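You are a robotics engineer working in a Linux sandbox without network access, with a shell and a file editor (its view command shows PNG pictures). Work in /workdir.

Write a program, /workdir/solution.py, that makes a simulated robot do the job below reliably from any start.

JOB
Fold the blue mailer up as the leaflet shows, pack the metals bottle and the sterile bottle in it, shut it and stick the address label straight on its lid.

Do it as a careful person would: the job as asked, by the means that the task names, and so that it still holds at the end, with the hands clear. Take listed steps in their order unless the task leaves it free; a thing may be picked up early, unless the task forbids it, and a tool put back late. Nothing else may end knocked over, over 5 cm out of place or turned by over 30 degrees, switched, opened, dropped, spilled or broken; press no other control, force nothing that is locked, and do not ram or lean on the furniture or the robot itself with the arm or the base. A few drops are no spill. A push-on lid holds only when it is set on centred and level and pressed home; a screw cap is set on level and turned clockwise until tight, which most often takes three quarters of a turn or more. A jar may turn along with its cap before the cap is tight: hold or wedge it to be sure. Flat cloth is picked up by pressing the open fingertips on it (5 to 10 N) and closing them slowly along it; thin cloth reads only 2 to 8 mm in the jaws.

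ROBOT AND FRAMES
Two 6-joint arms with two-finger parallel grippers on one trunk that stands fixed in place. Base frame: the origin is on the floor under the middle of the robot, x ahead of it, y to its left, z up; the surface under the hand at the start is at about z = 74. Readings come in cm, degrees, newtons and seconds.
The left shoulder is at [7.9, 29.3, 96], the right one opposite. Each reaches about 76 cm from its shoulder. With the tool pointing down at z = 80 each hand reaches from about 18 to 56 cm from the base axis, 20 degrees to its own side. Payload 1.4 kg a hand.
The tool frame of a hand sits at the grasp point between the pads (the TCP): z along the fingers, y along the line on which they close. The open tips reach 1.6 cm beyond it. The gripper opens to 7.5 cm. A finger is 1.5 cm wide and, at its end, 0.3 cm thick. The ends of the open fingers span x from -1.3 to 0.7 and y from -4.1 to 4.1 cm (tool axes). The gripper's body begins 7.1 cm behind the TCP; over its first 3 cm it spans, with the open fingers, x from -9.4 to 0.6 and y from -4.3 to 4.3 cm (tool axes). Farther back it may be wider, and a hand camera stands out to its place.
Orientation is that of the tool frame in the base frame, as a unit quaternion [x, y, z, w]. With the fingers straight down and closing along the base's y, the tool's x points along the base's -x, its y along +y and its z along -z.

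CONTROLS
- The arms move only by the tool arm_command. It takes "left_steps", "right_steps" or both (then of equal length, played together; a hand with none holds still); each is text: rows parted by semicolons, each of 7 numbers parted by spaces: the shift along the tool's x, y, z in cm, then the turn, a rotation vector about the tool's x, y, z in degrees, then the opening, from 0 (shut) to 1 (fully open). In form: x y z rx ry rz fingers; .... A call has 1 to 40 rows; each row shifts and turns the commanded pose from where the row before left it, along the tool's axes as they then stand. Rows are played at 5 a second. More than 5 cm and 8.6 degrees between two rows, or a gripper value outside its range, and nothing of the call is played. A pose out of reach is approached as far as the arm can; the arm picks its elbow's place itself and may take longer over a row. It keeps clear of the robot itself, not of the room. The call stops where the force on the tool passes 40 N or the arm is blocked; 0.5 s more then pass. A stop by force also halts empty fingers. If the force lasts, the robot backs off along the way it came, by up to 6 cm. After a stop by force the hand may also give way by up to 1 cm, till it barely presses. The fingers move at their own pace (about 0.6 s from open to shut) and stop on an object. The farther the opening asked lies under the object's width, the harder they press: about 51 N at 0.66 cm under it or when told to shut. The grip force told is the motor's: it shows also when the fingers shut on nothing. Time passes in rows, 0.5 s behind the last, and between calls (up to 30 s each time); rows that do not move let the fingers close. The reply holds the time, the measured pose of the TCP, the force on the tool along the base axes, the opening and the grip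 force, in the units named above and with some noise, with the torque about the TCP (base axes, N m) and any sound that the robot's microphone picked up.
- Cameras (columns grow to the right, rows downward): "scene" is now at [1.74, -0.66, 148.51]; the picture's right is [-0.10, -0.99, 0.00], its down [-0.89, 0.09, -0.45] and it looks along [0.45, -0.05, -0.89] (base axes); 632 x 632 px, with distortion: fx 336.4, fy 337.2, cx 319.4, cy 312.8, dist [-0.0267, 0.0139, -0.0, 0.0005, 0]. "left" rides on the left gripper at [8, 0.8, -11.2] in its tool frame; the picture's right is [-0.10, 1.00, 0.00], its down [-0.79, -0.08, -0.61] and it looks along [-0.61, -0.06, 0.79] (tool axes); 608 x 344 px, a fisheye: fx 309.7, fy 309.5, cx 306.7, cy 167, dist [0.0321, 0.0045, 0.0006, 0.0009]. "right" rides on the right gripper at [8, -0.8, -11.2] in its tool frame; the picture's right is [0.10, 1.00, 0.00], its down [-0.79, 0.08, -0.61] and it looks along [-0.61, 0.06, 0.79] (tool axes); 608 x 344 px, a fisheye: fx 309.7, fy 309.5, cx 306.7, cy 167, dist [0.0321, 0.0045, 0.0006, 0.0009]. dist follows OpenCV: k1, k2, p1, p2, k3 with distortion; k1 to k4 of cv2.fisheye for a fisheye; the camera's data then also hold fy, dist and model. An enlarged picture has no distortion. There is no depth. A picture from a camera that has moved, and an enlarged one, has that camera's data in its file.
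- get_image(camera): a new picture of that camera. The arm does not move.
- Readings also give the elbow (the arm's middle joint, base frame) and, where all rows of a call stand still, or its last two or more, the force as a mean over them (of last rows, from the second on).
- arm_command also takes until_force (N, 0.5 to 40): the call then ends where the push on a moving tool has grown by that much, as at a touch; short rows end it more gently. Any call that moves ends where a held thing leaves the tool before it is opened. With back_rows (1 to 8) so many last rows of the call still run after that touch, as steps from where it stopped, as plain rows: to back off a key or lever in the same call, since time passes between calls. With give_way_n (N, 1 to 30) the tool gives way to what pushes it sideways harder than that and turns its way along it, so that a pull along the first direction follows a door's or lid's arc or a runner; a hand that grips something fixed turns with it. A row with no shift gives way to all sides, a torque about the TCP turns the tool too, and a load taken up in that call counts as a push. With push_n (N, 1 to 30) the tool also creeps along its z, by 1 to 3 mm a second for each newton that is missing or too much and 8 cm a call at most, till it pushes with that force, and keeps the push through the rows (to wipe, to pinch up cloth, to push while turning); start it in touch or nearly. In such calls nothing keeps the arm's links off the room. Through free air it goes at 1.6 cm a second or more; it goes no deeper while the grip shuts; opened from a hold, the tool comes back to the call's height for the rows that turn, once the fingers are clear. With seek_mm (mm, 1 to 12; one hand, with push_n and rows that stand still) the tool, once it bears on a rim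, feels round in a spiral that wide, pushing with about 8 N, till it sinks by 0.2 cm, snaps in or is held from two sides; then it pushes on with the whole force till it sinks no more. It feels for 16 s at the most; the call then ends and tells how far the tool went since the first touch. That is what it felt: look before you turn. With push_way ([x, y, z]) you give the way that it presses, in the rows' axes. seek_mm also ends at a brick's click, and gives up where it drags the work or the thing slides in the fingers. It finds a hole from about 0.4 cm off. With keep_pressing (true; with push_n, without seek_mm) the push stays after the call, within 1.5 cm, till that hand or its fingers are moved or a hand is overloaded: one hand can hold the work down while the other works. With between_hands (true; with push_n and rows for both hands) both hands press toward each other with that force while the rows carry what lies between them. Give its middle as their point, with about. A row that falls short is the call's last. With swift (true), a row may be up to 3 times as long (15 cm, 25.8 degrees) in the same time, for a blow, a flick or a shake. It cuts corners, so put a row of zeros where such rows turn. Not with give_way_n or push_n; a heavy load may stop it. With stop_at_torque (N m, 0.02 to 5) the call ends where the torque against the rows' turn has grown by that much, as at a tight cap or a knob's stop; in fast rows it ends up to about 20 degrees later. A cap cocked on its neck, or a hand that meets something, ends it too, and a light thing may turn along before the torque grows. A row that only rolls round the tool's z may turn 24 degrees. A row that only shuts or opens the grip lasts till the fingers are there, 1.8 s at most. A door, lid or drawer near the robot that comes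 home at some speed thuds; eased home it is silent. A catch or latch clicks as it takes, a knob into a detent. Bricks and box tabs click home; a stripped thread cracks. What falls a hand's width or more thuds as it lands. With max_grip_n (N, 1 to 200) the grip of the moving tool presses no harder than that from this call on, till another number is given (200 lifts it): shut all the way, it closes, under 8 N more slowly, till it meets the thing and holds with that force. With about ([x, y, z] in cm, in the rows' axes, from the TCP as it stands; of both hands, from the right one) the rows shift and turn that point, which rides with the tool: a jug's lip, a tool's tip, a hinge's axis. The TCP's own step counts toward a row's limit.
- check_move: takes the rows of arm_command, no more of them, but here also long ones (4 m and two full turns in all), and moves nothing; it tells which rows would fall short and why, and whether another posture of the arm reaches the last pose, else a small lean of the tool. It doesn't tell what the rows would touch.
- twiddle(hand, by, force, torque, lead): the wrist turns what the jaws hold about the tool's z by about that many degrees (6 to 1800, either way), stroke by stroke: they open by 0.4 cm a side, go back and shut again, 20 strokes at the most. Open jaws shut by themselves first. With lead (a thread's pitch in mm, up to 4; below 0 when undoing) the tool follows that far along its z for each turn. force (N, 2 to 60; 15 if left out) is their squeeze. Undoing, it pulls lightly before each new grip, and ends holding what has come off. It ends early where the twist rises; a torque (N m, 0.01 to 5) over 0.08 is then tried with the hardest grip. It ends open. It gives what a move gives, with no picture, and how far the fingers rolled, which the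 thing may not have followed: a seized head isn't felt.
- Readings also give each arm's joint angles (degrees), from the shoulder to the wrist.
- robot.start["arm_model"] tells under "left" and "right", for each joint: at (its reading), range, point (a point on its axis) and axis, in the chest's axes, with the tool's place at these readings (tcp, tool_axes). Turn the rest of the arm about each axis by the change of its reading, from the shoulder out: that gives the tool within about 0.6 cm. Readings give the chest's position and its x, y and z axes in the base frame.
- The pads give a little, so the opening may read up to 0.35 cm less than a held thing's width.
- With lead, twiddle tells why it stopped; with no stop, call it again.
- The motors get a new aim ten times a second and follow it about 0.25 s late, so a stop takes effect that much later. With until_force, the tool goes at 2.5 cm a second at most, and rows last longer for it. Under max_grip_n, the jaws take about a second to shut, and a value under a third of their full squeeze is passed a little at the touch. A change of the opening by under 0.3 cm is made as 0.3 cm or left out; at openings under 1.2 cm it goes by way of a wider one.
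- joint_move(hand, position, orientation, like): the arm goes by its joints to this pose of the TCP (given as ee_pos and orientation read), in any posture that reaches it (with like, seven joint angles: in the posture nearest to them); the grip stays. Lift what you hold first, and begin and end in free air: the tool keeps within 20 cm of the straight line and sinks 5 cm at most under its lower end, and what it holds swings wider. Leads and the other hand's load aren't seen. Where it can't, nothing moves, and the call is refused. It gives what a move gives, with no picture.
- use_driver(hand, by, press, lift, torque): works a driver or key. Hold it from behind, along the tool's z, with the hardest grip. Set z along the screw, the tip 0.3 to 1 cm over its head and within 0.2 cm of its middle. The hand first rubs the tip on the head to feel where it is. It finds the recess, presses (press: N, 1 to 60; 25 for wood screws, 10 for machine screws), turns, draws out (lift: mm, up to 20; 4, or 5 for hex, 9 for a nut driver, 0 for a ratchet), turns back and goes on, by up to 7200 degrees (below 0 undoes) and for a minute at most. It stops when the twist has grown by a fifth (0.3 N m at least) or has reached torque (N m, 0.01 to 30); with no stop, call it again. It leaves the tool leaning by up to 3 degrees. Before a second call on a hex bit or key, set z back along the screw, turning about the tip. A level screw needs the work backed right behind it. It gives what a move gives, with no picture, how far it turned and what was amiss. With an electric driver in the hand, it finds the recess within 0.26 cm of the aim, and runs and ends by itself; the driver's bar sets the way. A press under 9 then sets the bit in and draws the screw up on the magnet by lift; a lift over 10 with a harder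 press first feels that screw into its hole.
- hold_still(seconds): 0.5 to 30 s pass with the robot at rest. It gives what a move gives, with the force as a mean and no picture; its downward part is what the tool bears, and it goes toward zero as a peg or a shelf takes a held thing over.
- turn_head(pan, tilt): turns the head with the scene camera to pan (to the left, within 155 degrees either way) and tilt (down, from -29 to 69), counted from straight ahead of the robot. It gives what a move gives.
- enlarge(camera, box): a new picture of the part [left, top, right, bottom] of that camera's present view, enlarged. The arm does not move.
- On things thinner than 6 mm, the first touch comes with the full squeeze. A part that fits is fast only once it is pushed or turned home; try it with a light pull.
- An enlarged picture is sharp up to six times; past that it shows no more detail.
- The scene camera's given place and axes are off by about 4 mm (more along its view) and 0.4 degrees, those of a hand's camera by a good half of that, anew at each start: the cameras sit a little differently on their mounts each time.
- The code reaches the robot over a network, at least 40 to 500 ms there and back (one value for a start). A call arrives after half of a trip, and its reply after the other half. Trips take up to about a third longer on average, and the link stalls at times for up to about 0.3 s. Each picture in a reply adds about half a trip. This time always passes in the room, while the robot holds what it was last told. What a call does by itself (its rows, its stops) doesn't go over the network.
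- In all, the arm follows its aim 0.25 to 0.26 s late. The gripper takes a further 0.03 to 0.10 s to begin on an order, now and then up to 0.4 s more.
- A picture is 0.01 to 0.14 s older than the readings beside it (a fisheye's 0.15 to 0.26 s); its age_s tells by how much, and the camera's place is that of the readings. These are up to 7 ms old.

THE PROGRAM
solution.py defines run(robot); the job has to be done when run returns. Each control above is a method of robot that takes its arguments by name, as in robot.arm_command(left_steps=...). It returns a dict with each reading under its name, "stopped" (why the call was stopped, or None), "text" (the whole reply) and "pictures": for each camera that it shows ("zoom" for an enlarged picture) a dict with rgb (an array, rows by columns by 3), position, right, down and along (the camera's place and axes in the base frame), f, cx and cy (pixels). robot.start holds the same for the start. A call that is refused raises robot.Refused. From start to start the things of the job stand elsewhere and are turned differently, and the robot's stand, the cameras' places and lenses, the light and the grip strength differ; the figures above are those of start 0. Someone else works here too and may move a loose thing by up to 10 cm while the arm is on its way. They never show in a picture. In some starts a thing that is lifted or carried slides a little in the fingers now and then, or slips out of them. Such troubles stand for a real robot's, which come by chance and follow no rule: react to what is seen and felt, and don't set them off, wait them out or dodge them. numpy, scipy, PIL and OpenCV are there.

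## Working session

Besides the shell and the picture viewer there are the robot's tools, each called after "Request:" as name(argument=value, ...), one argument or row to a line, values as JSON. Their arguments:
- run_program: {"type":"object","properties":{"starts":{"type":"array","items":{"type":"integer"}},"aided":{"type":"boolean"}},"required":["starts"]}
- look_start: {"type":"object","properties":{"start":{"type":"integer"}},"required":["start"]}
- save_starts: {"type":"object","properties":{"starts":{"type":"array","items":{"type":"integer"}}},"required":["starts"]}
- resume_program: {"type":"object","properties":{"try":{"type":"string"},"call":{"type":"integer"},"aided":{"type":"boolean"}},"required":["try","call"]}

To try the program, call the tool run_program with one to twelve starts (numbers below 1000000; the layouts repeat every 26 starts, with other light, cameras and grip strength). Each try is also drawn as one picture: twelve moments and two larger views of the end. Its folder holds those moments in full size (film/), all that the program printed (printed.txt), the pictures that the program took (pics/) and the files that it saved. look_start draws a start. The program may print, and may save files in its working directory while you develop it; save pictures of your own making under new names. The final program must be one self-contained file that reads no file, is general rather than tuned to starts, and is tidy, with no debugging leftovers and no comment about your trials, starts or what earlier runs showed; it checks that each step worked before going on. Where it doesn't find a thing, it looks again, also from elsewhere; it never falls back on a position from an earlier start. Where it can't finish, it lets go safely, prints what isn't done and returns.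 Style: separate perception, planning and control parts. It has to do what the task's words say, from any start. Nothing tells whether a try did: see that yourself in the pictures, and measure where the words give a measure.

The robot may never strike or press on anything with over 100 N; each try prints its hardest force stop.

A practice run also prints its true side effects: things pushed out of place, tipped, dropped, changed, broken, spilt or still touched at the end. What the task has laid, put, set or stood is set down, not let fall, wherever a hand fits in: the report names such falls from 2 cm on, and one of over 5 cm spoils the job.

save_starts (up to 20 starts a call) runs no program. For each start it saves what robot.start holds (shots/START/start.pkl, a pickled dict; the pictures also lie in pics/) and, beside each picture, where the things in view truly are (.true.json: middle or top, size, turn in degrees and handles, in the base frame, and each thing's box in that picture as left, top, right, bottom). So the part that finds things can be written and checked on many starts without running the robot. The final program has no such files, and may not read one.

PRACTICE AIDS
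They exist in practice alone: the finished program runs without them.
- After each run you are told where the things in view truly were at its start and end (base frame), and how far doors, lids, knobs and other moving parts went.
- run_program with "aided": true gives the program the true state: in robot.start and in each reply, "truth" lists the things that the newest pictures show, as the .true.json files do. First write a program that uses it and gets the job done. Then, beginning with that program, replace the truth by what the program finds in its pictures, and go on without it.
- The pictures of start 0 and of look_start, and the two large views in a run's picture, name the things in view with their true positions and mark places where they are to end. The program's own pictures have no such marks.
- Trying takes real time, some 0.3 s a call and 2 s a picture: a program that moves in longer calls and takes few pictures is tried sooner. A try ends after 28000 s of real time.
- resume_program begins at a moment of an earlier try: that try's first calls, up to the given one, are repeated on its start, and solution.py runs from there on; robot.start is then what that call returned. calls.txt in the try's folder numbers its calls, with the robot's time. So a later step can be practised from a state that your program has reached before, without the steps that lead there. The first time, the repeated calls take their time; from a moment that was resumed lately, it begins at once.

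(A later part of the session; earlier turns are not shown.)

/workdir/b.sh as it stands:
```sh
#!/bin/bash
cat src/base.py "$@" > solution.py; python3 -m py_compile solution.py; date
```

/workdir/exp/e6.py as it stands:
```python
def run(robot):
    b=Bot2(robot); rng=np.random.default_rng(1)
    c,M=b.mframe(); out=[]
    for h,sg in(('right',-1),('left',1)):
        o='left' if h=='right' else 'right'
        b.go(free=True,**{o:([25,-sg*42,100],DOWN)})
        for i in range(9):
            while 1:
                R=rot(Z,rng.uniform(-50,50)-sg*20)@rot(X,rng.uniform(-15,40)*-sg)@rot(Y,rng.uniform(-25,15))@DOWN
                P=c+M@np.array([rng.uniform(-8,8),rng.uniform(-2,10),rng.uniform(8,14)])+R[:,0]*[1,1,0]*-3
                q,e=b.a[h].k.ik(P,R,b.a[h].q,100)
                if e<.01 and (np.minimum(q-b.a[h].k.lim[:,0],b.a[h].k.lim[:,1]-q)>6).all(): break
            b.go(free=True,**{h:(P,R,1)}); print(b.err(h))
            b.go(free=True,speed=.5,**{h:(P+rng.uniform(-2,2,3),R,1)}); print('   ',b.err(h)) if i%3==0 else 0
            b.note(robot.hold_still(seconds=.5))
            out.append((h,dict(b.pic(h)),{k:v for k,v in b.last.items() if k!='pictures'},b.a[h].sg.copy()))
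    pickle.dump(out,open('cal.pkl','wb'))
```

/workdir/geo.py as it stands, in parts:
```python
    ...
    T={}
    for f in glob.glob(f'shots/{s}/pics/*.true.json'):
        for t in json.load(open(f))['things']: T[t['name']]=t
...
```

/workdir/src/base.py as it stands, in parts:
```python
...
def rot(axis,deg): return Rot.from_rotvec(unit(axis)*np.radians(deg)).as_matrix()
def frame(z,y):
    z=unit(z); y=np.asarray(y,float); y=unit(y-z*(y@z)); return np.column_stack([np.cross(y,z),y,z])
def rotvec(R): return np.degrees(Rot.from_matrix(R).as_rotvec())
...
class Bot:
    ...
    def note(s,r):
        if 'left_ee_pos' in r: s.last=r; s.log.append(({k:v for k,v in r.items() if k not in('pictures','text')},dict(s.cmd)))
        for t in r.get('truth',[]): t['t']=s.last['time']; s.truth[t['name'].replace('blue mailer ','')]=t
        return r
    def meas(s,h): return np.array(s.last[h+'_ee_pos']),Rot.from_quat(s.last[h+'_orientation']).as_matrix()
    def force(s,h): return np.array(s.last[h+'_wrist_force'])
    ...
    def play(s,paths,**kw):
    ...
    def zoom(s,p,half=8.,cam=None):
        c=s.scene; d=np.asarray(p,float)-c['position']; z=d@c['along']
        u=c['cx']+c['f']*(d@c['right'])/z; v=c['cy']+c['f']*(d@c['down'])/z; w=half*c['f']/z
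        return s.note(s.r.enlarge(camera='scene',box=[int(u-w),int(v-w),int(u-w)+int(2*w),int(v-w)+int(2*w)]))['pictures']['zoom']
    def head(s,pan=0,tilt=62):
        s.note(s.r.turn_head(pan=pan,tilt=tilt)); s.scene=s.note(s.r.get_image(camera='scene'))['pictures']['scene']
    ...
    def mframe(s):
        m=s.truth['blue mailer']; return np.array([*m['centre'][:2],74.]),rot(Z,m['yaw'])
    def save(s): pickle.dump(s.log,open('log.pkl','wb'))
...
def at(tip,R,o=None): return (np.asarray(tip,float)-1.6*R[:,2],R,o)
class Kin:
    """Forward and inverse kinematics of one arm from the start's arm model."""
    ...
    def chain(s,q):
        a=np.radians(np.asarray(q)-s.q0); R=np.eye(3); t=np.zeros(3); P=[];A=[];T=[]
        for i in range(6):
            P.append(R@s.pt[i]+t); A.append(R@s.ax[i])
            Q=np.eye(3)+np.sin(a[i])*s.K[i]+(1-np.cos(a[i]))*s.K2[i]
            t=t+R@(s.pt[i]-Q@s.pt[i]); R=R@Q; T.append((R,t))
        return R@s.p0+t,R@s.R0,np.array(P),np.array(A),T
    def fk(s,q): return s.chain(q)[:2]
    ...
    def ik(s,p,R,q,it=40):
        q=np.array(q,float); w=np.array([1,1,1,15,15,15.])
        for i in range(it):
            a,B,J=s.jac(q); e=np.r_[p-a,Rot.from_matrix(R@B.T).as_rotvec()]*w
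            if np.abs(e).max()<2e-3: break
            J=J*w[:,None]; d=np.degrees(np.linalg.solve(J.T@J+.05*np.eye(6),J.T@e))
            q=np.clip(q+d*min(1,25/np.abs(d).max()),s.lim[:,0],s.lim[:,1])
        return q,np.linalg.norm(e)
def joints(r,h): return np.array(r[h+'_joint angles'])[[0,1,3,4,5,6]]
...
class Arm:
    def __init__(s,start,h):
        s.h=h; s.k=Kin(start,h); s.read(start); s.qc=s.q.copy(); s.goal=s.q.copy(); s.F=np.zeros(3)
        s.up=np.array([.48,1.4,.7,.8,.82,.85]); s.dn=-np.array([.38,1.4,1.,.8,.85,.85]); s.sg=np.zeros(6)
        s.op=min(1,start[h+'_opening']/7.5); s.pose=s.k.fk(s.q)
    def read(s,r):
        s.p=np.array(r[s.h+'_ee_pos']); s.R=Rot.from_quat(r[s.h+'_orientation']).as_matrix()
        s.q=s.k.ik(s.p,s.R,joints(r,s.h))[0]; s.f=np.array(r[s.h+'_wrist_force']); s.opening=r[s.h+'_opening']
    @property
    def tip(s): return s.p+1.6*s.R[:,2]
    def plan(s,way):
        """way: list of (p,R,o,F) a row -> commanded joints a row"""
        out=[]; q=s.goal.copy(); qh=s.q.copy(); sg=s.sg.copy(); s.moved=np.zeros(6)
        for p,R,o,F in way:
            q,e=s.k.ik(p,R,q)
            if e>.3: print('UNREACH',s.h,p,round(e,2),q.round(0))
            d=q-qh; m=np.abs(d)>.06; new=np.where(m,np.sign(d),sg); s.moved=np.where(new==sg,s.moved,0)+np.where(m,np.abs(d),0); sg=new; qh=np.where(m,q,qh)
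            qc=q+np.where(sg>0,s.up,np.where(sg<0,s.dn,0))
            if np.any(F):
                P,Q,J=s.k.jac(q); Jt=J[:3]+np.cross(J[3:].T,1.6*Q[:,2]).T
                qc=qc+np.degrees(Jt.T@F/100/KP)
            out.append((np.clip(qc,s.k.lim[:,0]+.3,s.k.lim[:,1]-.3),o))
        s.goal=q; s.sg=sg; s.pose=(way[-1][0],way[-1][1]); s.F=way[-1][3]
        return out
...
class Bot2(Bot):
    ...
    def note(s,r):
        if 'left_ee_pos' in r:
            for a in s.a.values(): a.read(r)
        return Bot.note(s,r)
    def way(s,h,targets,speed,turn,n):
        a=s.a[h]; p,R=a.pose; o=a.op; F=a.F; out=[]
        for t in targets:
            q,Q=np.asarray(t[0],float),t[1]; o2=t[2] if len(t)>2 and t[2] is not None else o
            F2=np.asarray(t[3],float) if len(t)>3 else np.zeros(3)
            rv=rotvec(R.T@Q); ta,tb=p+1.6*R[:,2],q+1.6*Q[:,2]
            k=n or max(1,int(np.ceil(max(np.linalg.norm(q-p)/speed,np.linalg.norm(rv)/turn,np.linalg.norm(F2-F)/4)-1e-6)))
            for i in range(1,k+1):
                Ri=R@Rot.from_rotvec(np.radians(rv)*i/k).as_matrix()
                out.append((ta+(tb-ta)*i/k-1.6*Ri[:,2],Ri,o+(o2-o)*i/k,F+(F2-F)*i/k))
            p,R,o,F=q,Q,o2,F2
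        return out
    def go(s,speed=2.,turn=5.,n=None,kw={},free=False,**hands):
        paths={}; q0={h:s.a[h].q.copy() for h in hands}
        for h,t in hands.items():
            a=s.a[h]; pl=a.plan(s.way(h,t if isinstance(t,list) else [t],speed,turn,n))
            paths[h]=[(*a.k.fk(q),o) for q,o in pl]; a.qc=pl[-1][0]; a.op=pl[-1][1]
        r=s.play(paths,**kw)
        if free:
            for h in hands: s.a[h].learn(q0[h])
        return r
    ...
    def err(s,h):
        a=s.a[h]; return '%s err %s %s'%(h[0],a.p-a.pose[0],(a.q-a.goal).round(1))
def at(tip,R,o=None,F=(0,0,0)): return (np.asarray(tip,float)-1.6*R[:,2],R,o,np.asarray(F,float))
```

View /workdir/v/s.png

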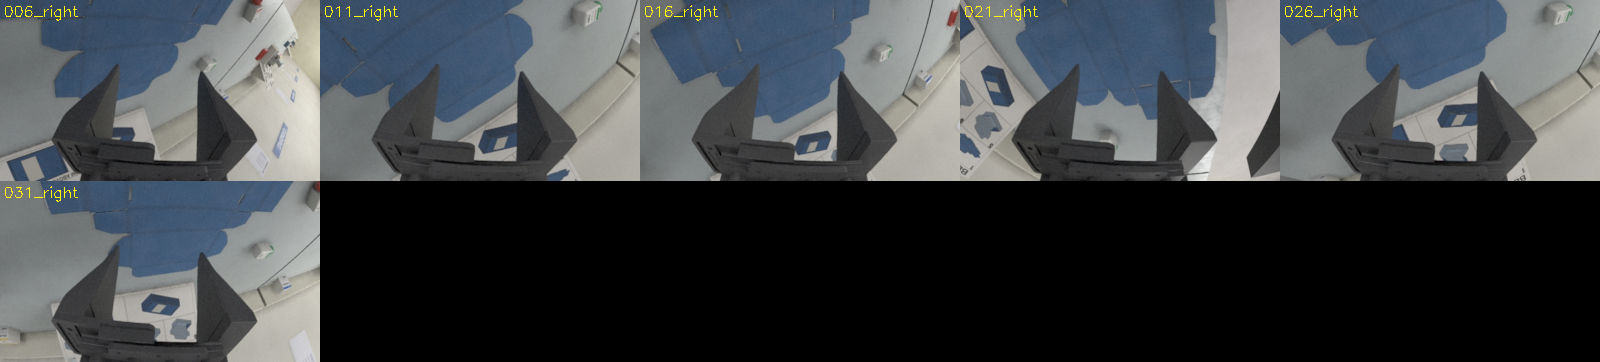

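```bash
cd /workdir; python3 - <<'E'
s=open('src/base.py').read()
s=s.replace("""            p,R,o,F=q,Q,o2,F2
        return out
    def go(s,speed=2.""","""            p,R,o,F=q,Q,o2,F2
        if ease and len(out)>1:
            A,B=out[-2],out[-1]; rv=Rot.from_matrix(A[1].T@B[1]).as_rotvec()
            big=max(np.linalg.norm(B[0]-A[0])/.35,np.degrees(np.linalg.norm(rv))/1.)
            fr=[.5,.8,.93,1] if big>3 else [.6,.88,1] if big>1.5 else [1]
            out[-1:]=[(A[0]+(B[0]-A[0])*t,A[1]@Rot.from_rotvec(rv*t).as_matrix(),B[2],B[3]) for t in fr]
        return out
    def go(s,speed=2.""").replace("def way(s,h,targets,speed,turn,n):","def way(s,h,targets,speed,turn,n,ease=True):")
s=s.replace("""        r=s.play(paths,**kw)
        if free:""","""        n=max(len(v) for v in paths.values()); paths={h:v+[v[-1]]*(n-len(v)) for h,v in paths.items()}; out={h:[] for h in paths}
        for i in range(n):
            prev={h:(paths[h][i-1] if i else s.cmd[h]) for h in paths}
            k=max(int(np.ceil(max(np.linalg.norm(paths[h][i][0]-prev[h][0])/4.8,np.linalg.norm(rotvec(prev[h][1].T@paths[h][i][1]))/8.3,1))) for h in paths)
            for h in paths:
                A,B=prev[h],paths[h][i]; rv=Rot.from_matrix(A[1].T@B[1]).as_rotvec()
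                out[h]+=[(A[0]+(B[0]-A[0])*j/k,A[1]@Rot.from_rotvec(rv*j/k).as_matrix(),B[2]) for j in range(1,k+1)]
        r=s.play(out,**kw)
        if free:""")
open('src/base.py','w').write(s)
s=open('exp/e6.py').read()
s=s.replace("rng.uniform(-2,10),rng.uniform(8,14)])+R[:,0]*[1,1,0]*-3","rng.uniform(-3,3),rng.uniform(7,13)])+R[:,0]*[1,1,0]*2").replace(">6).all()",">15).all()").replace("; print(b.err(h))","; print(b.err(h)) if i%2 else 0")
open('exp/e6.py','w').write(s)
E
./b.sh exp/e6.py
```

```text
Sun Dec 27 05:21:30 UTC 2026
```

Request:
run_program(
  starts=[20,13],
  aided=true,
)

```text
start 20: the program ran to its end; ended at 135 s after 74 calls; force stops 0; side effects: none; picture: runs/014_start20/film.png
truly, at the start (base frame, cm): blue mailer middle [37.1, 5.7, 74.1], turned -92.0 degrees; metals bottle middle [34.9, 36.2, 75.7], turned 122.0 degrees; blue mailer inside top [37.5, 5.6, 74.2], turned -92.0 degrees; sterile bottle middle [55.1, 32.0, 75.7], turned -4.0 degrees; address label middle [40.3, -43.4, 81.5], turned -75.0 degrees; blue mailer left inner wall middle [37.8, 23.2, 74.1], turned to 0.0 degrees (shut 90.0, open 0.0); blue mailer left wall top middle [37.7, 20.5, 74.1], turned to 0.0 degrees (shut 90.0, open 0.0); blue mailer right front ear middle [29.1, -5.7, 74.1], turned to -0.0 degrees (shut 90.0, open 0.0); blue mailer left front ear middle [29.9, 17.6, 74.1], turned to -0.0 degrees (shut 90.0, open 0.0); blue mailer left outer wall middle [37.6, 17.8, 74.1], turned to 0.0 degrees (shut 90.0, open 0.0); blue mailer right outer wall middle [36.7, -6.4, 74.1], turned to 0.0 degrees (shut 90.0, open 0.0); blue mailer right wall top middle [36.6, -9.2, 74.1], turned to 0.0 degrees (shut 90.0, open 0.0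); blue mailer right inner wall middle [36.5, -11.8, 74.1], turned to 0.0 degrees (shut 90.0, open 0.0); blue mailer left back ear middle [45.2, 17.0, 74.1], turned to 0.0 degrees (shut 90.0, open 0.0); blue mailer front wall middle [29.4, 5.9, 74.1], turned to 0.0 degrees (shut 90.0, open 0.0); blue mailer right back ear middle [44.3, -6.2, 74.1], turned to 0.0 degrees (shut 90.0, open 0.0)
truly, at the end (base frame, cm): blue mailer middle [37.1, 5.7, 74.1], turned -92.0 degrees; metals bottle middle [34.9, 36.2, 75.7], turned 122.0 degrees; blue mailer inside top [37.5, 5.6, 74.2], turned -92.0 degrees; sterile bottle middle [55.1, 32.0, 75.7], turned -4.0 degrees; address label middle [40.3, -43.4, 81.5], turned -75.0 degrees; blue mailer left outer wall middle [37.6, 17.8, 74.1], turned to 0.0 degrees (shut 90.0, open 0.0); blue mailer left back ear middle [45.2, 17.0, 74.1], turned to 0.0 degrees (shut 90.0, open 0.0); blue mailer left wall top middle [37.7, 20.5, 74.1], turned to 0.0 degrees (shut 90.0, open 0.0); blue mailer left inner wall middle [37.8, 23.2, 74.1], turned to 0.0 degrees (shut 90.0, open 0.0); blue mailer back wall middle [44.9, 5.4, 74.1], turned to -0.0 degrees (shut 90.0, open 0.0); blue mailer left front ear middle [29.9, 17.6, 74.1], turned to -0.0 degrees (shut 90.0, open 0.0); blue mailer front wall middle [29.4, 5.9, 74.1], turned to 0.0 degrees (shut 90.0, open 0.0); blue mailer left lid wing middle [53.2, 15.7, 74.1], turned to 0.0 degrees (shut 90.0, open 0.0); blue mailer lid middle [52.6, 5.1, 74.1], turned to -0.0 degrees (shut 90.0, open 0.0); blue mailer right outer wall middle [36.7, -6.4, 74.1], turned to 0.0 degrees (shut 90.0, open 0.0); blue mailer right back ear middle [44.3, -6.2, 74.1], turned to 0.0 degrees (shut 90.0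, open 0.0)
truly, parts that move: blue mailer left inner wall turns from 90 (shut) to 0 (open) degrees: 0 at the start, 0 to 0 on the way, 0 at the end; blue mailer left wall top turns from 90 (shut) to 0 (open) degrees: 0 at the start, 0 to 0 on the way, 0 at the end; blue mailer right front ear turns from 90 (shut) to 0 (open) degrees: -0 at the start, -0 to -0 on the way, -0 at the end; blue mailer left front ear turns from 90 (shut) to 0 (open) degrees: -0 at the start, -0 to -0 on the way, -0 at the end; blue mailer left outer wall turns from 90 (shut) to 0 (open) degrees: 0 at the start, 0 to 0 on the way, 0 at the end; blue mailer right outer wall turns from 90 (shut) to 0 (open) degrees: 0 at the start, 0 to 0 on the way, 0 at the end; blue mailer right wall top turns from 90 (shut) to 0 (open) degrees: 0 at the start, 0 to 0 on the way, 0 at the end; blue mailer right inner wall turns from 90 (shut) to 0 (open) degrees: 0 at the start, 0 to 0 on the way, 0 at the end
    r err [ 0.1   0.17 -0.06] [ 0.2  0.3 -0.2 -0.3  0.1 -0.1]
r err [0.18 0.05 0.35] [-0.1 -0.3 -0.3  0.2 -0.1 -0.1]
r err [-0.14 -0.02 -0.05] [ 0.2 -0.1  0.3 -0.1  0.2 -0.1]
    r err [0.2  0.14 0.27] [-0.1  0.2 -1.1  0.3 -0.1  0. ]
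r err [-0.09 -0.07 -0.01] [-0.1 -0.2  0.5 -0.3 -0.2  0. ]
    r err [-0.17  0.11 -0.02] [ 0.2 -0.3  0.7 -0.8 -0.   0.3]
r err [-0.01  0.01  0.29] [-0.2 -0.4 -0.1  0.3 -0.5 -0.1]
    l err [-0.04 -0.02 -0.04] [ 0.2  0.2 -0.2  0.2  0.2 -0.1]
l err [-0.19  0.22 -0.15] [-0.2 -0.1  0.6 -0.1 -0.2 -0.4]
l err [-0.22 -0.08 -0.09] [ 0.2  0.1 -0.   0.2 -0.3 -0.1]
    l err [ 0.32 -0.25  0.43] [-0.2 -0.2 -0.7  0.1 -0.2 -0. ]
l err [ 0.02 -0.02  0.09] [ 0.  -0.1 -0.1  0.2  0.1  0.1]
    l err [-0.2  -0.02 -0.19] [ 0.1  0.2  0.3 -0.3 -0.2 -0.1]
l err [-0.02  0.05 -0.09] [-0.1  0.2 -0.1  0.2 -0.2 -0.1]

start 13: the program ran to its end; ended at 117 s after 74 calls; force stops 0; side effects: none; picture: runs/014_start13/film.png
truly, at the start (base frame, cm): blue mailer middle [38.0, -8.0, 74.1], turned -113.0 degrees; metals bottle middle [52.8, 17.8, 75.7], turned 162.0 degrees; blue mailer inside top [38.4, -8.1, 74.2], turned -113.0 degrees; sterile bottle middle [41.1, 19.8, 75.7], turned 123.0 degrees; address label middle [41.7, -36.9, 81.5], turned -80.0 degrees; blue mailer right outer wall middle [33.2, -19.1, 74.1], turned to 0.0 degrees (shut 90.0, open 0.0); blue mailer right wall top middle [32.2, -21.6, 74.1], turned to 0.0 degrees (shut 90.0, open 0.0); blue mailer right inner wall middle [31.1, -24.1, 74.1], turned to 0.0 degrees (shut 90.0, open 0.0); blue mailer right back ear middle [40.4, -21.7, 74.1], turned to 0.0 degrees (shut 90.0, open 0.0); blue mailer right front ear middle [26.4, -15.6, 74.1], turned to -0.0 degrees (shut 90.0, open 0.0); blue mailer back wall middle [45.2, -11.1, 74.1], turned to -0.0 degrees (shut 90.0, open 0.0); blue mailer front wall middle [30.9, -4.9, 74.1], turned to 0.0 degrees (shut 90.0, open 0.0); blue mailer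 right lid wing middle [48.2, -23.9, 74.1], turned to 0.0 degrees (shut 90.0, open 0.0); label feeder middle [46.0, -36.1, 77.7], turned -80.0 degrees; blue mailer lid middle [52.3, -14.1, 74.1], turned to -0.0 degrees (shut 90.0, open 0.0); blue mailer left outer wall middle [42.8, 3.1, 74.1], turned to 0.0 degrees (shut 90.0, open 0.0)
truly, at the end (base frame, cm): blue mailer middle [38.0, -8.0, 74.1], turned -113.0 degrees; metals bottle middle [52.8, 17.8, 75.7], turned 162.0 degrees; blue mailer inside top [38.4, -8.1, 74.2], turned -113.0 degrees; sterile bottle middle [41.1, 19.8, 75.7], turned 123.0 degrees; address label middle [41.7, -36.9, 81.5], turned -80.0 degrees; blue mailer front wall middle [30.9, -4.9, 74.1], turned to 0.0 degrees (shut 90.0, open 0.0); blue mailer back wall middle [45.2, -11.1, 74.1], turned to -0.0 degrees (shut 90.0, open 0.0); blue mailer left outer wall middle [42.8, 3.1, 74.1], turned to 0.0 degrees (shut 90.0, open 0.0); blue mailer left front ear middle [35.7, 5.7, 74.1], turned to -0.0 degrees (shut 90.0, open 0.0); blue mailer left back ear middle [49.7, -0.3, 74.1], turned to 0.0 degrees (shut 90.0, open 0.0); blue mailer left wall top middle [43.9, 5.6, 74.1], turned to 0.0 degrees (shut 90.0, open 0.0); blue mailer right outer wall middle [33.2, -19.1, 74.1], turned to 0.0 degrees (shut 90.0, open 0.0); blue mailer right front ear middle [26.4, -15.6, 74.1], turned to -0.0 degrees (shut 90.0, open 0.0); blue mailer right back ear middle [40.4, -21.7, 74.1], turned to 0.0 degrees (shut 90.0, open 0.0); blue mailer lid middle [52.3, -14.1, 74.1], turned to -0.0 degrees (shut 90.0, open 0.0); blue mailer left inner wall middle [45.0, 8.1, 74.1], turned to 0.0 degrees (shut 90.0, open 0.0)
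truly, parts that move: blue mailer right outer wall turns from 90 (shut) to 0 (open) degrees: 0 at the start, 0 to 0 on the way, 0 at the end; blue mailer right wall top turns from 90 (shut) to 0 (open) degrees: 0 at the start, 0 to 0 on the way, 0 at the end; blue mailer right inner wall turns from 90 (shut) to 0 (open) degrees: 0 at the start, 0 to 0 on the way, 0 at the end; blue mailer right back ear turns from 90 (shut) to 0 (open) degrees: 0 at the start, 0 to 0 on the way, 0 at the end; blue mailer right front ear turns from 90 (shut) to 0 (open) degrees: -0 at the start, -0 to -0 on the way, -0 at the end; blue mailer back wall turns from 90 (shut) to 0 (open) degrees: -0 at the start, -0 to -0 on the way, -0 at the end; blue mailer front wall turns from 90 (shut) to 0 (open) degrees: 0 at the start, 0 to 0 on the way, 0 at the end; blue mailer right lid wing turns from 90 (shut) to 0 (open) degrees: 0 at the start, 0 to 0 on the way, 0 at the end
    r err [-0.   -0.03 -0.05] [ 0.  -0.2  0.4 -0.6  0.3  0.4]
r err [-0.01  0.05  0.03] [ 0.1 -0.  -0.   0.   0.1 -0.3]
r err [ 0.07  0.1  -0.09] [ 0.2  0.1  0.  -0.3  0.2  0.6]
    r err [0.21 0.04 0.17] [-0.2  0.2 -0.5  0.2 -0.4  0. ]
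r err [-0.09  0.08  0.03] [ 0.2 -0.2  0.2 -0.2  0.1  0.2]
    r err [-0.12 -0.21 -0.18] [-0.2 -0.   0.5 -0.3  0.1 -0.3]
r err [ 0.01  0.16 -0.01] [ 0.2  0.2 -0.2 -0.  -0.2 -0.1]
    l err [-0.22  0.1  -0.08] [ 0.1 -0.   0.2  0.3 -0.1 -0.2]
l err [-0.27  0.2  -0.65] [ 0.1  0.7  0.1  0.2  0.2 -0.1]
l err [ 0.01  0.17 -0.16] [-0.2 -0.2  0.6 -0.5 -0.2 -0.3]
    l err [-0.01 -0.01 -0.04] [-0.1  0.1 -0.  -0.  -0.1  0.3]
l err [ 0.07  0.07 -0.22] [ 0.   0.3 -0.3  0.2  0.4 -0.1]
    l err [-0.08  0.03 -0.23] [-0.   0.3  0.  -0.1 -0.2 -0.1]
l err [-0.13  0.1  -0.07] [ 0.  -0.2  0.4 -0.1 -0.1 -0.1]
```

```bash
cd /workdir; cat > src/vis.py <<'E'
from scipy.optimize import least_squares
from scipy.ndimage import map_coordinates
class Cam:
    def __init__(s,d):
        s.rgb=d['rgb']; s.p=np.array(d['position'],float)
        s.R=Rot.from_matrix(np.column_stack([d['right'],d['down'],d['along']])).as_matrix()
        s.f=d['f']; s.fy=d.get('fy',d['f']); s.c=np.array([d['cx'],d['cy']]); s.dist=d.get('dist'); s.model=d.get('model')
    def project(s,P,pose=None):
        p,R=pose or (s.p,s.R); d=(np.asarray(P,float)-p)@R; z=d[...,2:]; xy=d[...,:2]
        if s.model=='fisheye':
            r=np.linalg.norm(xy,axis=-1,keepdims=True)+1e-9; t=np.arctan2(r,z); k=s.dist
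            n=xy/r*t*(1+k[0]*t**2+k[1]*t**4+k[2]*t**6+k[3]*t**8)
        else:
            n=xy/np.maximum(z,1e-3)
            if s.model:
                k=s.dist; r2=np.minimum((n**2).sum(-1,keepdims=True),4); x,y=n[...,:1],n[...,1:]
                n=n*(1+k[0]*r2+k[1]*r2**2+k[4]*r2**3)+np.concatenate([2*k[2]*x*y+k[3]*(r2+2*x*x),k[2]*(r2+2*y*y)+2*k[3]*x*y],-1)
        return n*[s.f,s.fy]+s.c
half=[(1.1,-10.3),(9.4,-10.3),(9.4,-10.15),(11.8,-10.05),(14.3,-8.6),(14.3,-5.9),(13.9,-5.45),(14.65,-5.4),(14.65,-5.1),(19.97,-4.8),(19.97,4.8),(14.65,5.1),(14.65,5.4),(13.9,5.45),(14.3,5.9),(14.3,8.6),(11.8,10.05),(9.4,10.15),(8.8,10.4),(10,10.85),(11.5,12.4),(12.95,14.9),(12.95,18.7),(8.8,20.2),(8.8,20.7),(8.35,20.7),(8.35,22.9),(8.15,23.8),(7.7,24.5),(7.0,24.95),(6.1,25.1)]
OUTLINE=np.array(half+[(-u,v) for u,v in half[::-1]]+[(-.75,-9.5),(0,-9.2),(.75,-9.5)])
def samples(poly,step=.5,minlen=1.):
    P=[];N=[]
    for a,b in zip(poly,np.roll(poly,-1,0)):
        l=np.linalg.norm(b-a)
        if l<minlen: continue
        k=max(1,int(l/step)); t=(b-a)/l
        for i in range(k): P.append(a+(b-a)*(i+.5)/k); N.append([t[1],-t[0]])
    return np.c_[P,np.full(len(P),.1)],np.c_[N,np.zeros(len(N))]
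def blueness(rgb,blur=1.):
    f=cv2.GaussianBlur(rgb.astype(np.float32),(0,0),blur); return (f[...,2]-f[...,0])/(f[...,2]+f[...,0]+12)
def edge_hits(cam,img,lum,P,N,pose,reach):
    a=cam.project(P,pose); n=cam.project(P+.05*N,pose)-a
    t=cam.project(P+.05*np.cross(Z,N),pose)-a; t/=np.linalg.norm(t,axis=1,keepdims=True); m=np.c_[t[:,1],-t[:,0]]; m*=np.sign((m*n).sum(1))[:,None]
    k=np.arange(-reach-3,reach+3.01,.5); xy=a[:,None]+m[:,None]*k[None,:,None]
    v=map_coordinates(img,[xy[...,1],xy[...,0]],order=1,cval=np.nan); L=map_coordinates(lum,[xy[...,1],xy[...,0]],order=1,cval=np.nan)
    g=np.nan_to_num(v[:,4:-8]-v[:,8:-4]); i=g.argmax(1); r=np.arange(len(a)); i=np.clip(i,1,g.shape[1]-2)
    den=g[r,i-1]-2*g[r,i]+g[r,i+1]; sub=np.clip(np.where(den<-1e-6,.5*(g[r,i-1]-g[r,i+1])/np.minimum(den,-1e-6),0),-1,1)
    ok=(g[r,i]>.08)&(L[r,i+12]>L[r,i]*1.0)&(v[r,i]>.22)
    return a+m*(k[i+6]+sub*.5)[:,None],m,ok
E
cat > t3.py <<'E'
exec(open('src/base.py').read()); exec(open('src/vis.py').read())
import json,glob
def mtrue(s):
    T={}
    for f in glob.glob(f'shots/{s}/pics/*.true.json'):
        for t in json.load(open(f))['things']: T[t['name'][12:]]=t
    loc={'':(0,0),'back wall':(0,7.82),'front wall':(0,-7.74),'lid':(0,15.5),'tuck flap':(0,22.86)}
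    for n,g in(('left',-1),('right',1)):
        for k,(u,v) in {'back ear':(11.63,7.65),'front ear':(11.63,-7.64),'inner wall':(17.51,0),'outer wall':(12.08,0),'wall top':(14.83,0),'lid wing':(10.6,15.68)}.items(): loc[n+' '+k]=(g*u,v)
    ks=[k for k in loc if k in T and k and T[k]['name'].startswith('blue')]
    A=np.array([loc[k] for k in ks]); B=np.array([T[k]['centre'][:2] for k in ks]); a=(A-A.mean(0))@[1,1j]; b=(B-B.mean(0))@[1,1j]
    yaw=np.degrees(np.angle((b*a.conj()).sum())); M=rot(Z,yaw); return np.r_[B.mean(0)-M[:2,:2]@A.mean(0),74],M
if __name__=='__main__':
  res={}
  for s in (20,13):
    c,M=mtrue(s); P,N=samples(OUTLINE); P=P@M.T+c; N=N@M.T; ims=[]
    for h,pic,r,sg in pickle.load(open(f'runs/014_start{s}/cal.pkl','rb')):
        cam=Cam(pic); img=blueness(cam.rgb); lum=cam.rgb.astype('f').mean(2); tcp=np.array(r[h+'_ee_pos']); x=np.zeros(6)
        def pose(x):
            Q=Rot.from_rotvec(np.radians(x[3:])).as_matrix(); return tcp+x[:3]+Q@(cam.p-tcp),Q@cam.R
        for reach in (22,14,8,4,3):
            hit,m,ok=edge_hits(cam,img,lum,P,N,pose(x),reach)
            o=least_squares(lambda x:np.r_[((cam.project(P[ok],pose(x))-hit[ok])*m[ok]).sum(1),x[:3]*.5,x[3:]*.1],x,loss='cauchy',f_scale=max(.7,reach/5)); x=o.x
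        Rt=Rot.from_quat(r[h+'_orientation']).as_matrix()
        print(s,h[0],ok.sum(),'%.2f'%np.median(np.abs(o.fun)),joints(r,h).round(0),x[:3],x[3:].round(1),'tool',(Rt.T@x[3:]).round(1))
        res.setdefault((s,h),[]).append((joints(r,h),x,ok.sum(),sg,o.jac))
        im=cam.rgb[:,:,::-1].copy()
        for a,k in zip(cam.project(P,pose(x)),ok): cv2.circle(im,tuple(a.astype(int).tolist()),1,(0,255,0) if k else (0,0,255),-1)
        ims.append(cv2.resize(im,(304,172)))
    cv2.imwrite(f'v/a{s}.png',np.vstack([np.hstack(ims[i:i+6]) for i in (0,6,12)]))
  pickle.dump(res,open('calres.pkl','wb'))
E
python3 t3.py
```

```text
20 r 140 0.20 [ 30.  25. 118.   8.  59.  23.] [-0.43  0.22  0.25] [ 0.7 -1.5 -1.4] tool [-0.1 -2.1  0.2]
20 r 101 0.11 [44. 37. 99. 19. 85. 74.] [-0.31  0.79  0.25] [ 0.5 -1.7 -2. ] tool [-1.1 -2.1  1.3]
20 r 165 0.19 [50. 49. 60. 56. 93. 77.] [-0.4   0.99  0.05] [ 0.6 -2.  -1.9] tool [-1.3 -2.   1.6]
20 r 81 0.17 [ 44.  69.  33.  78.  56. -10.] [-0.13 -0.13 -0.  ] [-0.2 -1.2 -0.7] tool [ 1.1 -0.8  0.2]
20 r 138 0.22 [33. 35. 96. 42. 70. 41.] [-0.3   0.45  0.03] [ 0.1 -2.1 -1.5] tool [-0.5 -2.5  0.6]
20 r 131 0.19 [34. 37. 95. 34. 70. 63.] [-0.08  0.34  0.2 ] [ 0.3 -1.8 -1.9] tool [-1.3 -2.1  1. ]
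20 r 141 0.21 [42. 31. 98. 29. 89. 63.] [-0.36  0.71  0.4 ] [ 0.9 -2.  -1.8] tool [-1.3 -2.1  1.4]
20 r 168 0.21 [ 42.  18. 120.  20.  89.  40.] [-0.31  0.46  0.27] [ 1.2 -2.  -1.8] tool [-0.7 -2.5  1.5]
20 r 141 0.24 [ 52.  56.  51.  64. 100.  11.] [-0.58  0.47 -0.09] [ 1.5 -2.1 -1.7] tool [ 0.5 -2.3  2. ]
20 l 129 0.14 [ 28.  21. 115.  35.  80.  -4.] [ 0.18  1.33 -0.28] [2.3 3.7 1.7] tool [-0.3  4.1 -2.4]
20 l 109 0.15 [ 31.  28. 108.  24.  70.  60.] [ 0.35  0.84 -0.76] [3.3 4.1 1.9] tool [-4.4  1.1 -3.2]
20 l 146 0.20 [ 38.  30. 106.  26.  98.  15.] [ 0.18  1.44 -0.52] [2.4 3.1 1.3] tool [-1.4  3.8 -0.7]
20 l 162 0.21 [ 49.  28. 101.  41. 101.  75.] [ 0.53  1.61 -0.73] [3.7 2.3 1.9] tool [-4.7  0.2 -0.9]
20 l 114 0.26 [32. 44. 75. 66. 75. 45.] [ 0.41  1.34 -0.13] [3.1 2.7 1.7] tool [-3.1  1.6 -2.7]
20 l 147 0.26 [ 30.  28. 111.  16.  78.   4.] [ 0.07  1.25 -0.73] [2.1 4.1 1.4] tool [-0.6  4.2 -2.3]
20 l 93 0.14 [ 23.  36. 103.  34.  61.  15.] [ 0.23  1.11 -0.27] [2.5 4.5 1.6] tool [-1.7  3.4 -3.8]
20 l 131 0.17 [ 34.  36.  87.  54.  91. -23.] [ 0.32  1.33 -0.02] [2.3 3.2 1.4] tool [ 1.4  3.7 -1.4]
20 l 152 0.16 [ 15.  35.  93.  50.  58. -22.] [ 0.23  0.78 -0.09] [1.4 4.5 1.2] tool [ 1.1  3.3 -3.5]
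13 r 157 0.15 [  9.  17. 129.  19.  51.   0.] [-0.52 -0.39  0.5 ] [ 2.9  0.4 -2.4] tool [-2.2 -2.   2.4]
13 r 97 0.20 [ 25.  24. 118.  14.  77.  56.] [-0.49  0.19  0.55] [ 3.   0.4 -3.3] tool [-2.2  0.1  3.9]
13 r 149 0.21 [33. 50. 60. 75. 87. 43.] [-0.43  0.42 -0.25] [ 2.4 -0.9 -4.6] tool [-2.9 -0.5  4.4]
13 r 167 0.26 [ 23.  22. 108.  41.  69.  47.] [-0.47  0.02  0.37] [ 2.5  0.2 -3.6] tool [-2.8 -0.1  3.4]
13 r 161 0.22 [ 16.   9. 127.  30.  63.  34.] [-0.49 -0.12  0.55] [ 2.8  0.2 -3.1] tool [-2.8 -0.8  3. ]
13 r 86 0.09 [ 30.  52.  67.  71.  57. -27.] [-0.18 -0.33 -0.11] [ 1.1  0.6 -3.9] tool [-0.8 -2.6  3. ]
13 r 137 0.17 [ 16.  23. 114.  42.  69.  23.] [-0.28  0.01  0.24] [ 2.3 -0.5 -4. ] tool [-2.8 -1.5  3.4]
13 r 111 0.23 [ 16.  25. 114.  35.  66.  43.] [-0.19 -0.27  0.42] [ 2.5  0.  -3.9] tool [-3.  -0.3  3.5]
13 r 97 0.13 [ 43.  53.  65.  67. 103.  -9.] [-0.88  0.06 -0.78] [ 3.1 -1.  -4.6] tool [-1.7 -2.   4.9]
13 l 147 0.20 [ 42.  51.  65.  57.  87. -28.] [ 0.12  0.15 -0.46] [ 0.9 -0.3  2.9] tool [-1.   0.8 -2.8]
13 l 112 0.24 [38. 53. 70. 45. 73. 56.] [ 0.43  0.32 -0.73] [1.7 0.1 3. ] tool [-1.3 -1.4 -2.9]
13 l 116 0.19 [44. 55. 56. 56. 71. 20.] [ 0.45  0.3  -0.86] [1.9 0.2 3.1] tool [-2.  -0.1 -3.1]
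13 l 156 0.15 [ 46.  42.  74.  50.  90. -14.] [ 0.13  0.18 -0.45] [ 0.6 -0.3  2.8] tool [-1.2  0.5 -2.6]
13 l 75 0.10 [46. 64. 51. 57. 70. 50.] [ 0.63  0.4  -1.  ] [ 2.2 -0.5  3.3] tool [-1.5 -1.7 -3.2]
13 l 98 0.12 [46. 49. 79. 27. 72. 34.] [ 0.31  0.03 -0.76] [1.7 0.3 3.3] tool [-2.2 -0.8 -2.9]
13 l 110 0.21 [39. 48. 80. 40. 71.  9.] [ 0.14  0.13 -0.69] [1.6 0.3 2.9] tool [-1.7  0.1 -2.9]
13 l 158 0.20 [ 58.  49.  65.  49. 100.  62.] [ 0.5   0.17 -0.83] [ 1.  -1.2  3.2] tool [-1.7 -1.8 -2.6]
13 l 76 0.11 [38. 52. 73. 39. 64. 32.] [ 0.51  0.25 -0.68] [1.9 0.6 3.3] tool [-1.8 -0.9 -3.3]
```

```bash
cd /workdir; cat > t4.py <<'E'
exec(open('src/base.py').read()); exec(open('src/vis.py').read())
res=pickle.load(open('calres.pkl','rb'))
def grav(k,q):
    p,R,P,A,T=k.chain(q)
    # point masses: upper arm, forearm, wrist, hand
    ms=[(1,(P[1]+P[2])/2,1.4),(2,(P[2]+P[3])/2,1.0),(3,P[4],.45),(4,P[5],.4),(5,p+R@np.array([-4,0,-9.]),.7)]
    return np.array([sum(A[j]@np.cross((c-P[j])/100,-Z*9.81*m) for i,c,m in ms if i>=j) for j in range(6)])
for (s,h),D in res.items():
    st=pickle.load(open(f'shots/{s}/start.pkl','rb')); k=Kin(st,h)
    G=[grav(k,d[0]) for d in D]
    for mode in ('off','off+cam','off+cam+flex','off+cam+flex+play'):
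        def f(y,raw=False):
            out=[]
            for (q,x,n,sg,J),g in zip(D,G):
                dq=y[:6]+(y[12:18]*g if 'flex' in mode else 0)+(y[18:24]*sg if 'play' in mode else 0)
                p0,R0=k.fk(q); p,R=k.fk(q+dq)
                if 'cam' in mode:
                    cp=np.array([8,0,-11.2]); Q=Rot.from_rotvec(np.radians(y[9:12])).as_matrix(); p=p+R@(y[6:9]+cp-Q@cp); R=R@Q
                e=np.r_[p-p0-x[:3],rotvec(R@R0.T)-x[3:]]
                out.append(e if raw else e/[.08,.08,.08,.25,.25,.25])
            if raw: return np.array(out)
            return np.r_[np.concatenate(out),y[:6]/3,y[6:9]/.2,y[9:12]/.25,y[12:18]/[.2,.2,.2,1,1,1],y[18:]/.5]
        o=least_squares(f,np.zeros(24)); y=o.x
        print(s,h[0],mode,'rms',np.sqrt((f(y,True)**2).mean(0)),'off',y[:6],*(['cam',y[6:12]] if mode=='off+cam' else []),*(['flex',y[12:18]] if 'flex' in mode else []),*(['play',y[18:]] if 'play' in mode else []))
print(np.mean(G,0),np.std(G,0))
E
python3 t4.py
```

```text
20 r off rms [0.16 0.34 0.17 0.4  0.42 0.24] off [ 1.06 -1.43  2.22 -2.71  1.43  2.39]
20 r off+cam rms [0.09 0.11 0.12 0.25 0.22 0.27] off [ 0.64 -0.09  0.83 -2.28  1.31  1.95] cam [ 0.63  0.06 -0.38 -0.34 -0.48 -0.01]
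20 r off+cam+flex rms [0.07 0.1  0.1  0.26 0.12 0.26] off [ 0.65 -0.73 -0.05 -2.29  1.24  1.99] flex [ 0.    0.03  0.25 -0.44  0.36  0.17]
20 r off+cam+flex+play rms [0.06 0.06 0.08 0.24 0.13 0.27] off [ 0.68 -0.88  0.51 -2.22  1.28  2.04] flex [-0.    0.04  0.2  -0.72  0.43  0.17] play [-0.15 -0.11 -0.02 -0.06 -0.1  -0.08]
20 l off rms [0.2  0.22 0.12 0.41 0.44 0.26] off [-1.56  2.78 -3.57  5.19  0.45  0.04]
20 l off+cam rms [0.19 0.19 0.13 0.33 0.4  0.26] off [-1.34  2.71 -3.59  5.44  0.45  0.2 ] cam [-0.1   0.17  0.07  0.07 -0.24 -0.06]
20 l off+cam+flex rms [0.11 0.17 0.11 0.44 0.26 0.26] off [-1.33  3.93 -3.11  5.28  0.6   0.21] flex [-0.   -0.14 -0.15  1.17 -0.47 -0.08]
20 l off+cam+flex+play rms [0.08 0.09 0.08 0.45 0.26 0.19] off [-1.43  3.47 -4.45  5.66  0.73  0.15] flex [ 0.   -0.07  0.04  0.92 -0.28 -0.07] play [-0.21 -0.05  0.11 -0.17  0.05 -0.05]
13 r off rms [0.32 0.28 0.29 0.21 0.35 0.22] off [-0.91 -2.1   3.74 -3.47 -2.09  3.35]
13 r off+cam rms [0.28 0.16 0.16 0.24 0.31 0.3 ] off [-0.87 -0.4   2.6  -3.65 -2.04  3.22] cam [ 0.53  0.02 -0.59 -0.16 -0.45  0.02]
13 r off+cam+flex rms [0.18 0.14 0.09 0.25 0.5  0.27] off [-0.68 -2.37  1.35 -3.72 -2.18  3.54] flex [-0.    0.15  0.37 -0.43  1.05  0.22]
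13 r off+cam+flex+play rms [0.18 0.12 0.08 0.29 0.47 0.26] off [-0.68 -2.77  1.86 -3.64 -2.1   3.5 ] flex [-0.    0.18  0.26 -0.48  1.08  0.2 ] play [-0.12 -0.13 -0.05 -0.01  0.06 -0.19]
13 l off rms [0.13 0.14 0.11 0.33 0.23 0.22] off [-0.09  0.93 -0.28 -0.18  1.81  2.75]
13 l off+cam rms [0.09 0.1  0.11 0.21 0.13 0.16] off [-0.04  1.3  -0.4   0.02  1.66  2.71] cam [-0.08 -0.04 -0.15  0.07 -0.57 -0.  ]
13 l off+cam+flex rms [0.09 0.1  0.09 0.18 0.15 0.16] off [-0.07  0.14 -1.02 -0.14  1.64  2.69] flex [ 0.    0.09  0.13  0.35  0.43 -0.05]
13 l off+cam+flex+play rms [0.02 0.06 0.08 0.16 0.14 0.11] off [-0.15 -0.28 -1.16  0.02  1.74  2.66] flex [-0.    0.11  0.15  0.46 -0.12 -0.01] play [-0.15 -0.02  0.06  0.01  0.06 -0.02]
[ 0.   11.97  5.4   0.56  0.15 -0.01] [0.   0.5  0.15 0.14 0.13 0.01]
```

```bash
cd /workdir; cat >> src/vis.py <<'E'
MASS=[(1,1.4),(2,1.0),(3,.45),(4,.4),(5,.7)]
def gravity(k,q):
    p,R,P,A,T=k.chain(q); C=[(P[1]+P[2])/2,(P[2]+P[3])/2,P[4],P[5],p+R@np.array([-4,0,-9.])]
    g=np.zeros(6)
    for (i,m),c in zip(MASS,C): g[:i+1]+=np.cross((c-P[:i+1])/100,-Z*9.81*m).dot(np.eye(3)).__mul__(A[:i+1]).sum(1)
    return g
G0=np.array([0,11.,5.4,.5,0,0])
PRIOR=np.r_[np.zeros(6),0,.1,.15,.4,.4,0,-.15,-.08,-.03,-.05,-.03,-.08,np.zeros(6)]
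SIGMA=np.r_[1,1.5,2.5,3,2,2.5,1e-3,.05,.08,.4,.4,1e-3,[.05]*6,[.2]*3,[.25]*3]
def true_q(y,q,g,sg): return q+y[:6]+y[6:12]*(g-G0)+y[12:18]*sg
def cam_pose(k,y,q,g,sg,mount):
    p,R=k.fk(true_q(y,q,g,sg)); return p+R@(mount[0]+y[18:21]),R@Rot.from_rotvec(np.radians(y[21:24])).as_matrix()@mount[1]
E
cat > t5.py <<'E'
exec(open('t3.py').read().split("if __name__")[0])
res=pickle.load(open('calres.pkl','rb')); CAL={}
for s in (20,13):
  st=pickle.load(open(f'shots/{s}/start.pkl','rb')); c,M=mtrue(s); P0,N0=samples(OUTLINE); P=P0@M.T+c; N=N0@M.T; acc=[]
  for hand in('right','left'):
    k=Kin(st,hand); V=[]
    for (h,pic,r,sg),d in zip([a for a in pickle.load(open(f'runs/014_start{s}/cal.pkl','rb')) if a[0]==hand],res[s,hand]):
        cam=Cam(pic); tcp=np.array(r[h+'_ee_pos']); Rt=Rot.from_quat(r[h+'_orientation']).as_matrix(); q=k.ik(tcp,Rt,joints(r,h))[0]; x=d[1]
        Q=Rot.from_rotvec(np.radians(x[3:])).as_matrix()
        V.append(dict(cam=cam,q=q,g=gravity(k,q),sg=sg,mount=(Rt.T@(cam.p-tcp),Rt.T@cam.R),img=blueness(cam.rgb),lum=cam.rgb.astype('f').mean(2),pose=(tcp+x[:3]+Q@(cam.p-tcp),Q@cam.R)))
    y=PRIOR.copy()
    for it in range(3):
        for v in V: v['e']=edge_hits(v['cam'],v['img'],v['lum'],P,N,v['pose'],4)
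        def f(y):
            out=[]
            for v in V:
                hit,m,ok=v['e']; v['pose']=cam_pose(k,y,v['q'],v['g'],v['sg'],v['mount']); out.append(((v['cam'].project(P[ok],v['pose'])-hit[ok])*m[ok]).sum(1)/3)
            return np.r_[np.concatenate(out),(y-PRIOR)/SIGMA]
        t=time.time(); o=least_squares(f,y,loss='soft_l1',f_scale=1,x_scale=SIGMA); y=o.x; f(y)
    print(s,hand,'px %.2f'%(3*np.sqrt(np.mean(o.fun[:-24]**2))),'%.1fs'%(time.time()-t),y[:6],y[6:12],y[12:18],y[18:]); CAL[s,hand]=y
    print('   ',np.sqrt(np.mean([(k.fk(true_q(y,v['q'],v['g'],v['sg']))[0]-k.fk(v['q'])[0]-d[1][:3])**2 for v,d in zip(V,res[s,hand])],0)))
print({k:v.round(3).tolist() for k,v in CAL.items()},file=open('cal.txt','w'))
E
python3 t5.py
```

```text
20 right px 0.59 0.1s [ 0.68 -1.04  1.87 -2.29  1.16  2.19] [ 0.    0.11  0.2  -0.05  1.18  0.  ] [-0.14 -0.09 -0.01 -0.03 -0.05 -0.07] [ 0.41  0.22 -0.03 -0.17 -0.44 -0.04]
    [0.29 0.29 0.13]
20 left px 1.01 0.1s [-1.35  2.25 -3.17  5.1   0.67  0.34] [ 0.   -0.11  0.13  0.79 -0.52  0.  ] [-0.29 -0.11  0.03 -0.11 -0.05 -0.21] [-0.13  0.09  0.03  0.03  0.1  -0.04]
    [0.22 0.15 0.1 ]
13 right px 0.85 0.1s [-0.74 -1.09  3.47 -3.49 -2.15  3.61] [-0.    0.2   0.34  0.17  1.77  0.  ] [-0.09 -0.06 -0.04 -0.05  0.09 -0.11] [ 0.15 -0.02 -0.42 -0.1   0.08  0.02]
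    [0.28 0.3  0.29]
13 left px 0.61 0.1s [-0.32  0.54  0.2  -0.01  1.23  2.33] [-0.    0.1   0.21  0.68  0.33  0.  ] [-0.16 -0.1  -0.02 -0.04  0.   -0.08] [-0.13 -0.01  0.17 -0.05 -0.49 -0.02]
    [0.17 0.22 0.12]
```

```bash
cd /workdir; python3 - <<'E'
s=open('src/base.py').read()
s=s.replace("s.h=h; s.k=Kin(start,h); s.read(start); s.qc=s.q.copy(); s.goal=s.q.copy(); s.F=np.zeros(3)","s.h=h; s.k=Kin(start,h); s.y=np.zeros(24); s.sg=np.zeros(6); s.read(start); s.qc=s.q.copy(); s.goal=s.q.copy(); s.F=np.zeros(3)")
s=s.replace("""s.opening=r[s.h+'_opening']
""","""s.opening=r[s.h+'_opening']
        s.p,s.R=s.k.fk(s.q+s.slack(s.q,s.sg))
    def slack(s,q,sg): return true_q(s.y,q,gravity(s.k,q),sg)-q
    def calibrate(s,y):
        s.y=np.array(y); s.p,s.R=s.pose=s.k.fk(s.q+s.slack(s.q,s.sg))
""")
s=s.replace("""            q,e=s.k.ik(p,R,q)
            if e>.3""","""            sl=s.slack(q,sg*.5); q,e=s.k.ik(p,R,q+sl); q=q-sl
            if e>.3""")
s=s.replace("qc=q+np.where(sg>0,s.up,np.where(sg<0,s.dn,0))","qc=q+np.where(sg>0,s.up,np.where(sg<0,s.dn,0))-.5*s.y[12:18]*sg")
s=s.replace("            if e>.3: print('UNREACH',s.h,p,round(e,2),q.round(0))","            if e>.3 and not warned: warned=1; print('UNREACH',s.h,p,round(e,2),q.round(0))").replace("out=[]; q=s.goal.copy();","out=[]; warned=0; q=s.goal.copy();")
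s+="CAL="+open('cal.txt').read()
open('src/base.py','w').write(s)
E
sed -i 's#cat src/base.py#cat src/base.py src/vis.py#' b.sh
cat > exp/e4.py <<'E'
def run(robot):
    b=Bot2(robot); b.head(0,62)
    for h in b.a: b.a[h].calibrate(CAL[20,h])
    c,M=b.mframe(); W=lambda u,v,w:c+M@np.array([u,v,w]); U,V=M[:,0],M[:,1]; L=lambda p:M.T@(p-c)
    RL=frame(-Z+0.5*U,-U); R=frame(-Z-.1*U,-U)
    b.go(left=at(W(-8,0,12),RL,0),right=at(W(21,0,12),R,0),free=True)
    b.go(left=at(W(-5,0,1),RL,0),right=at(W(21,0,1),R,0),free=True)
    b.go(left=[at(W(-5,0,.1),RL,0),at(W(-5,0,.1),RL,0,-15*Z)],speed=.3); print(b.err('left'),b.a['left'].f)
    c,M=b.mframe(); U,V=M[:,0],M[:,1]
    T=lambda u,w,fu=0,fz=0: at(W(u,0,w),R,0,fu*U+fz*Z)
    A=lambda:[b.truth.get('right '+k,{}).get('now') for k in('outer wall','wall top','inner wall')]
    def st(tag): print(tag,L(b.a['right'].tip),b.force('right'),A(),b.truth['blue mailer']['centre'][:2],b.truth['blue mailer']['tilt'])
    b.go(right=[T(21,0),T(21,0,0,-1.5)],speed=.3); st('down')
    b.go(right=[T(20.1,0,-1.5,-1.5),T(19.9,0,-6,-1.5)],speed=.2); st('in')
    for u,w,f in [(19.9,.5,5),(19.8,1.5,4),(19.4,3,3),(18.3,4.5,2),(16.5,5.5,1)]:
        b.go(right=T(u,w,-f),speed=.25); st('up')
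    b.zoom(W(13,0,3),10)
    for v,w in [(13.5,5),(12,3.5)]:
        b.go(right=T(v,w),speed=.3); st('push')
    for v,w in [(9.5,3),(8,2.5),(7,1.5)]:
        b.go(right=[T(12,3),T(v,w)],speed=.8); st('push'); b.zoom(W(10,0,3),10)
        b.go(right=[T(12,3),T(18,2)],speed=1.5); st('  rel')
        b.note(robot.hold_still(seconds=5)); print('   later',A())
    b.note(robot.hold_still(seconds=30)); print('   later',A())
    b.zoom(W(10,0,3),10)
    b.save()
E
./b.sh exp/e4.py
```

```text
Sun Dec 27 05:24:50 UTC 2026
```

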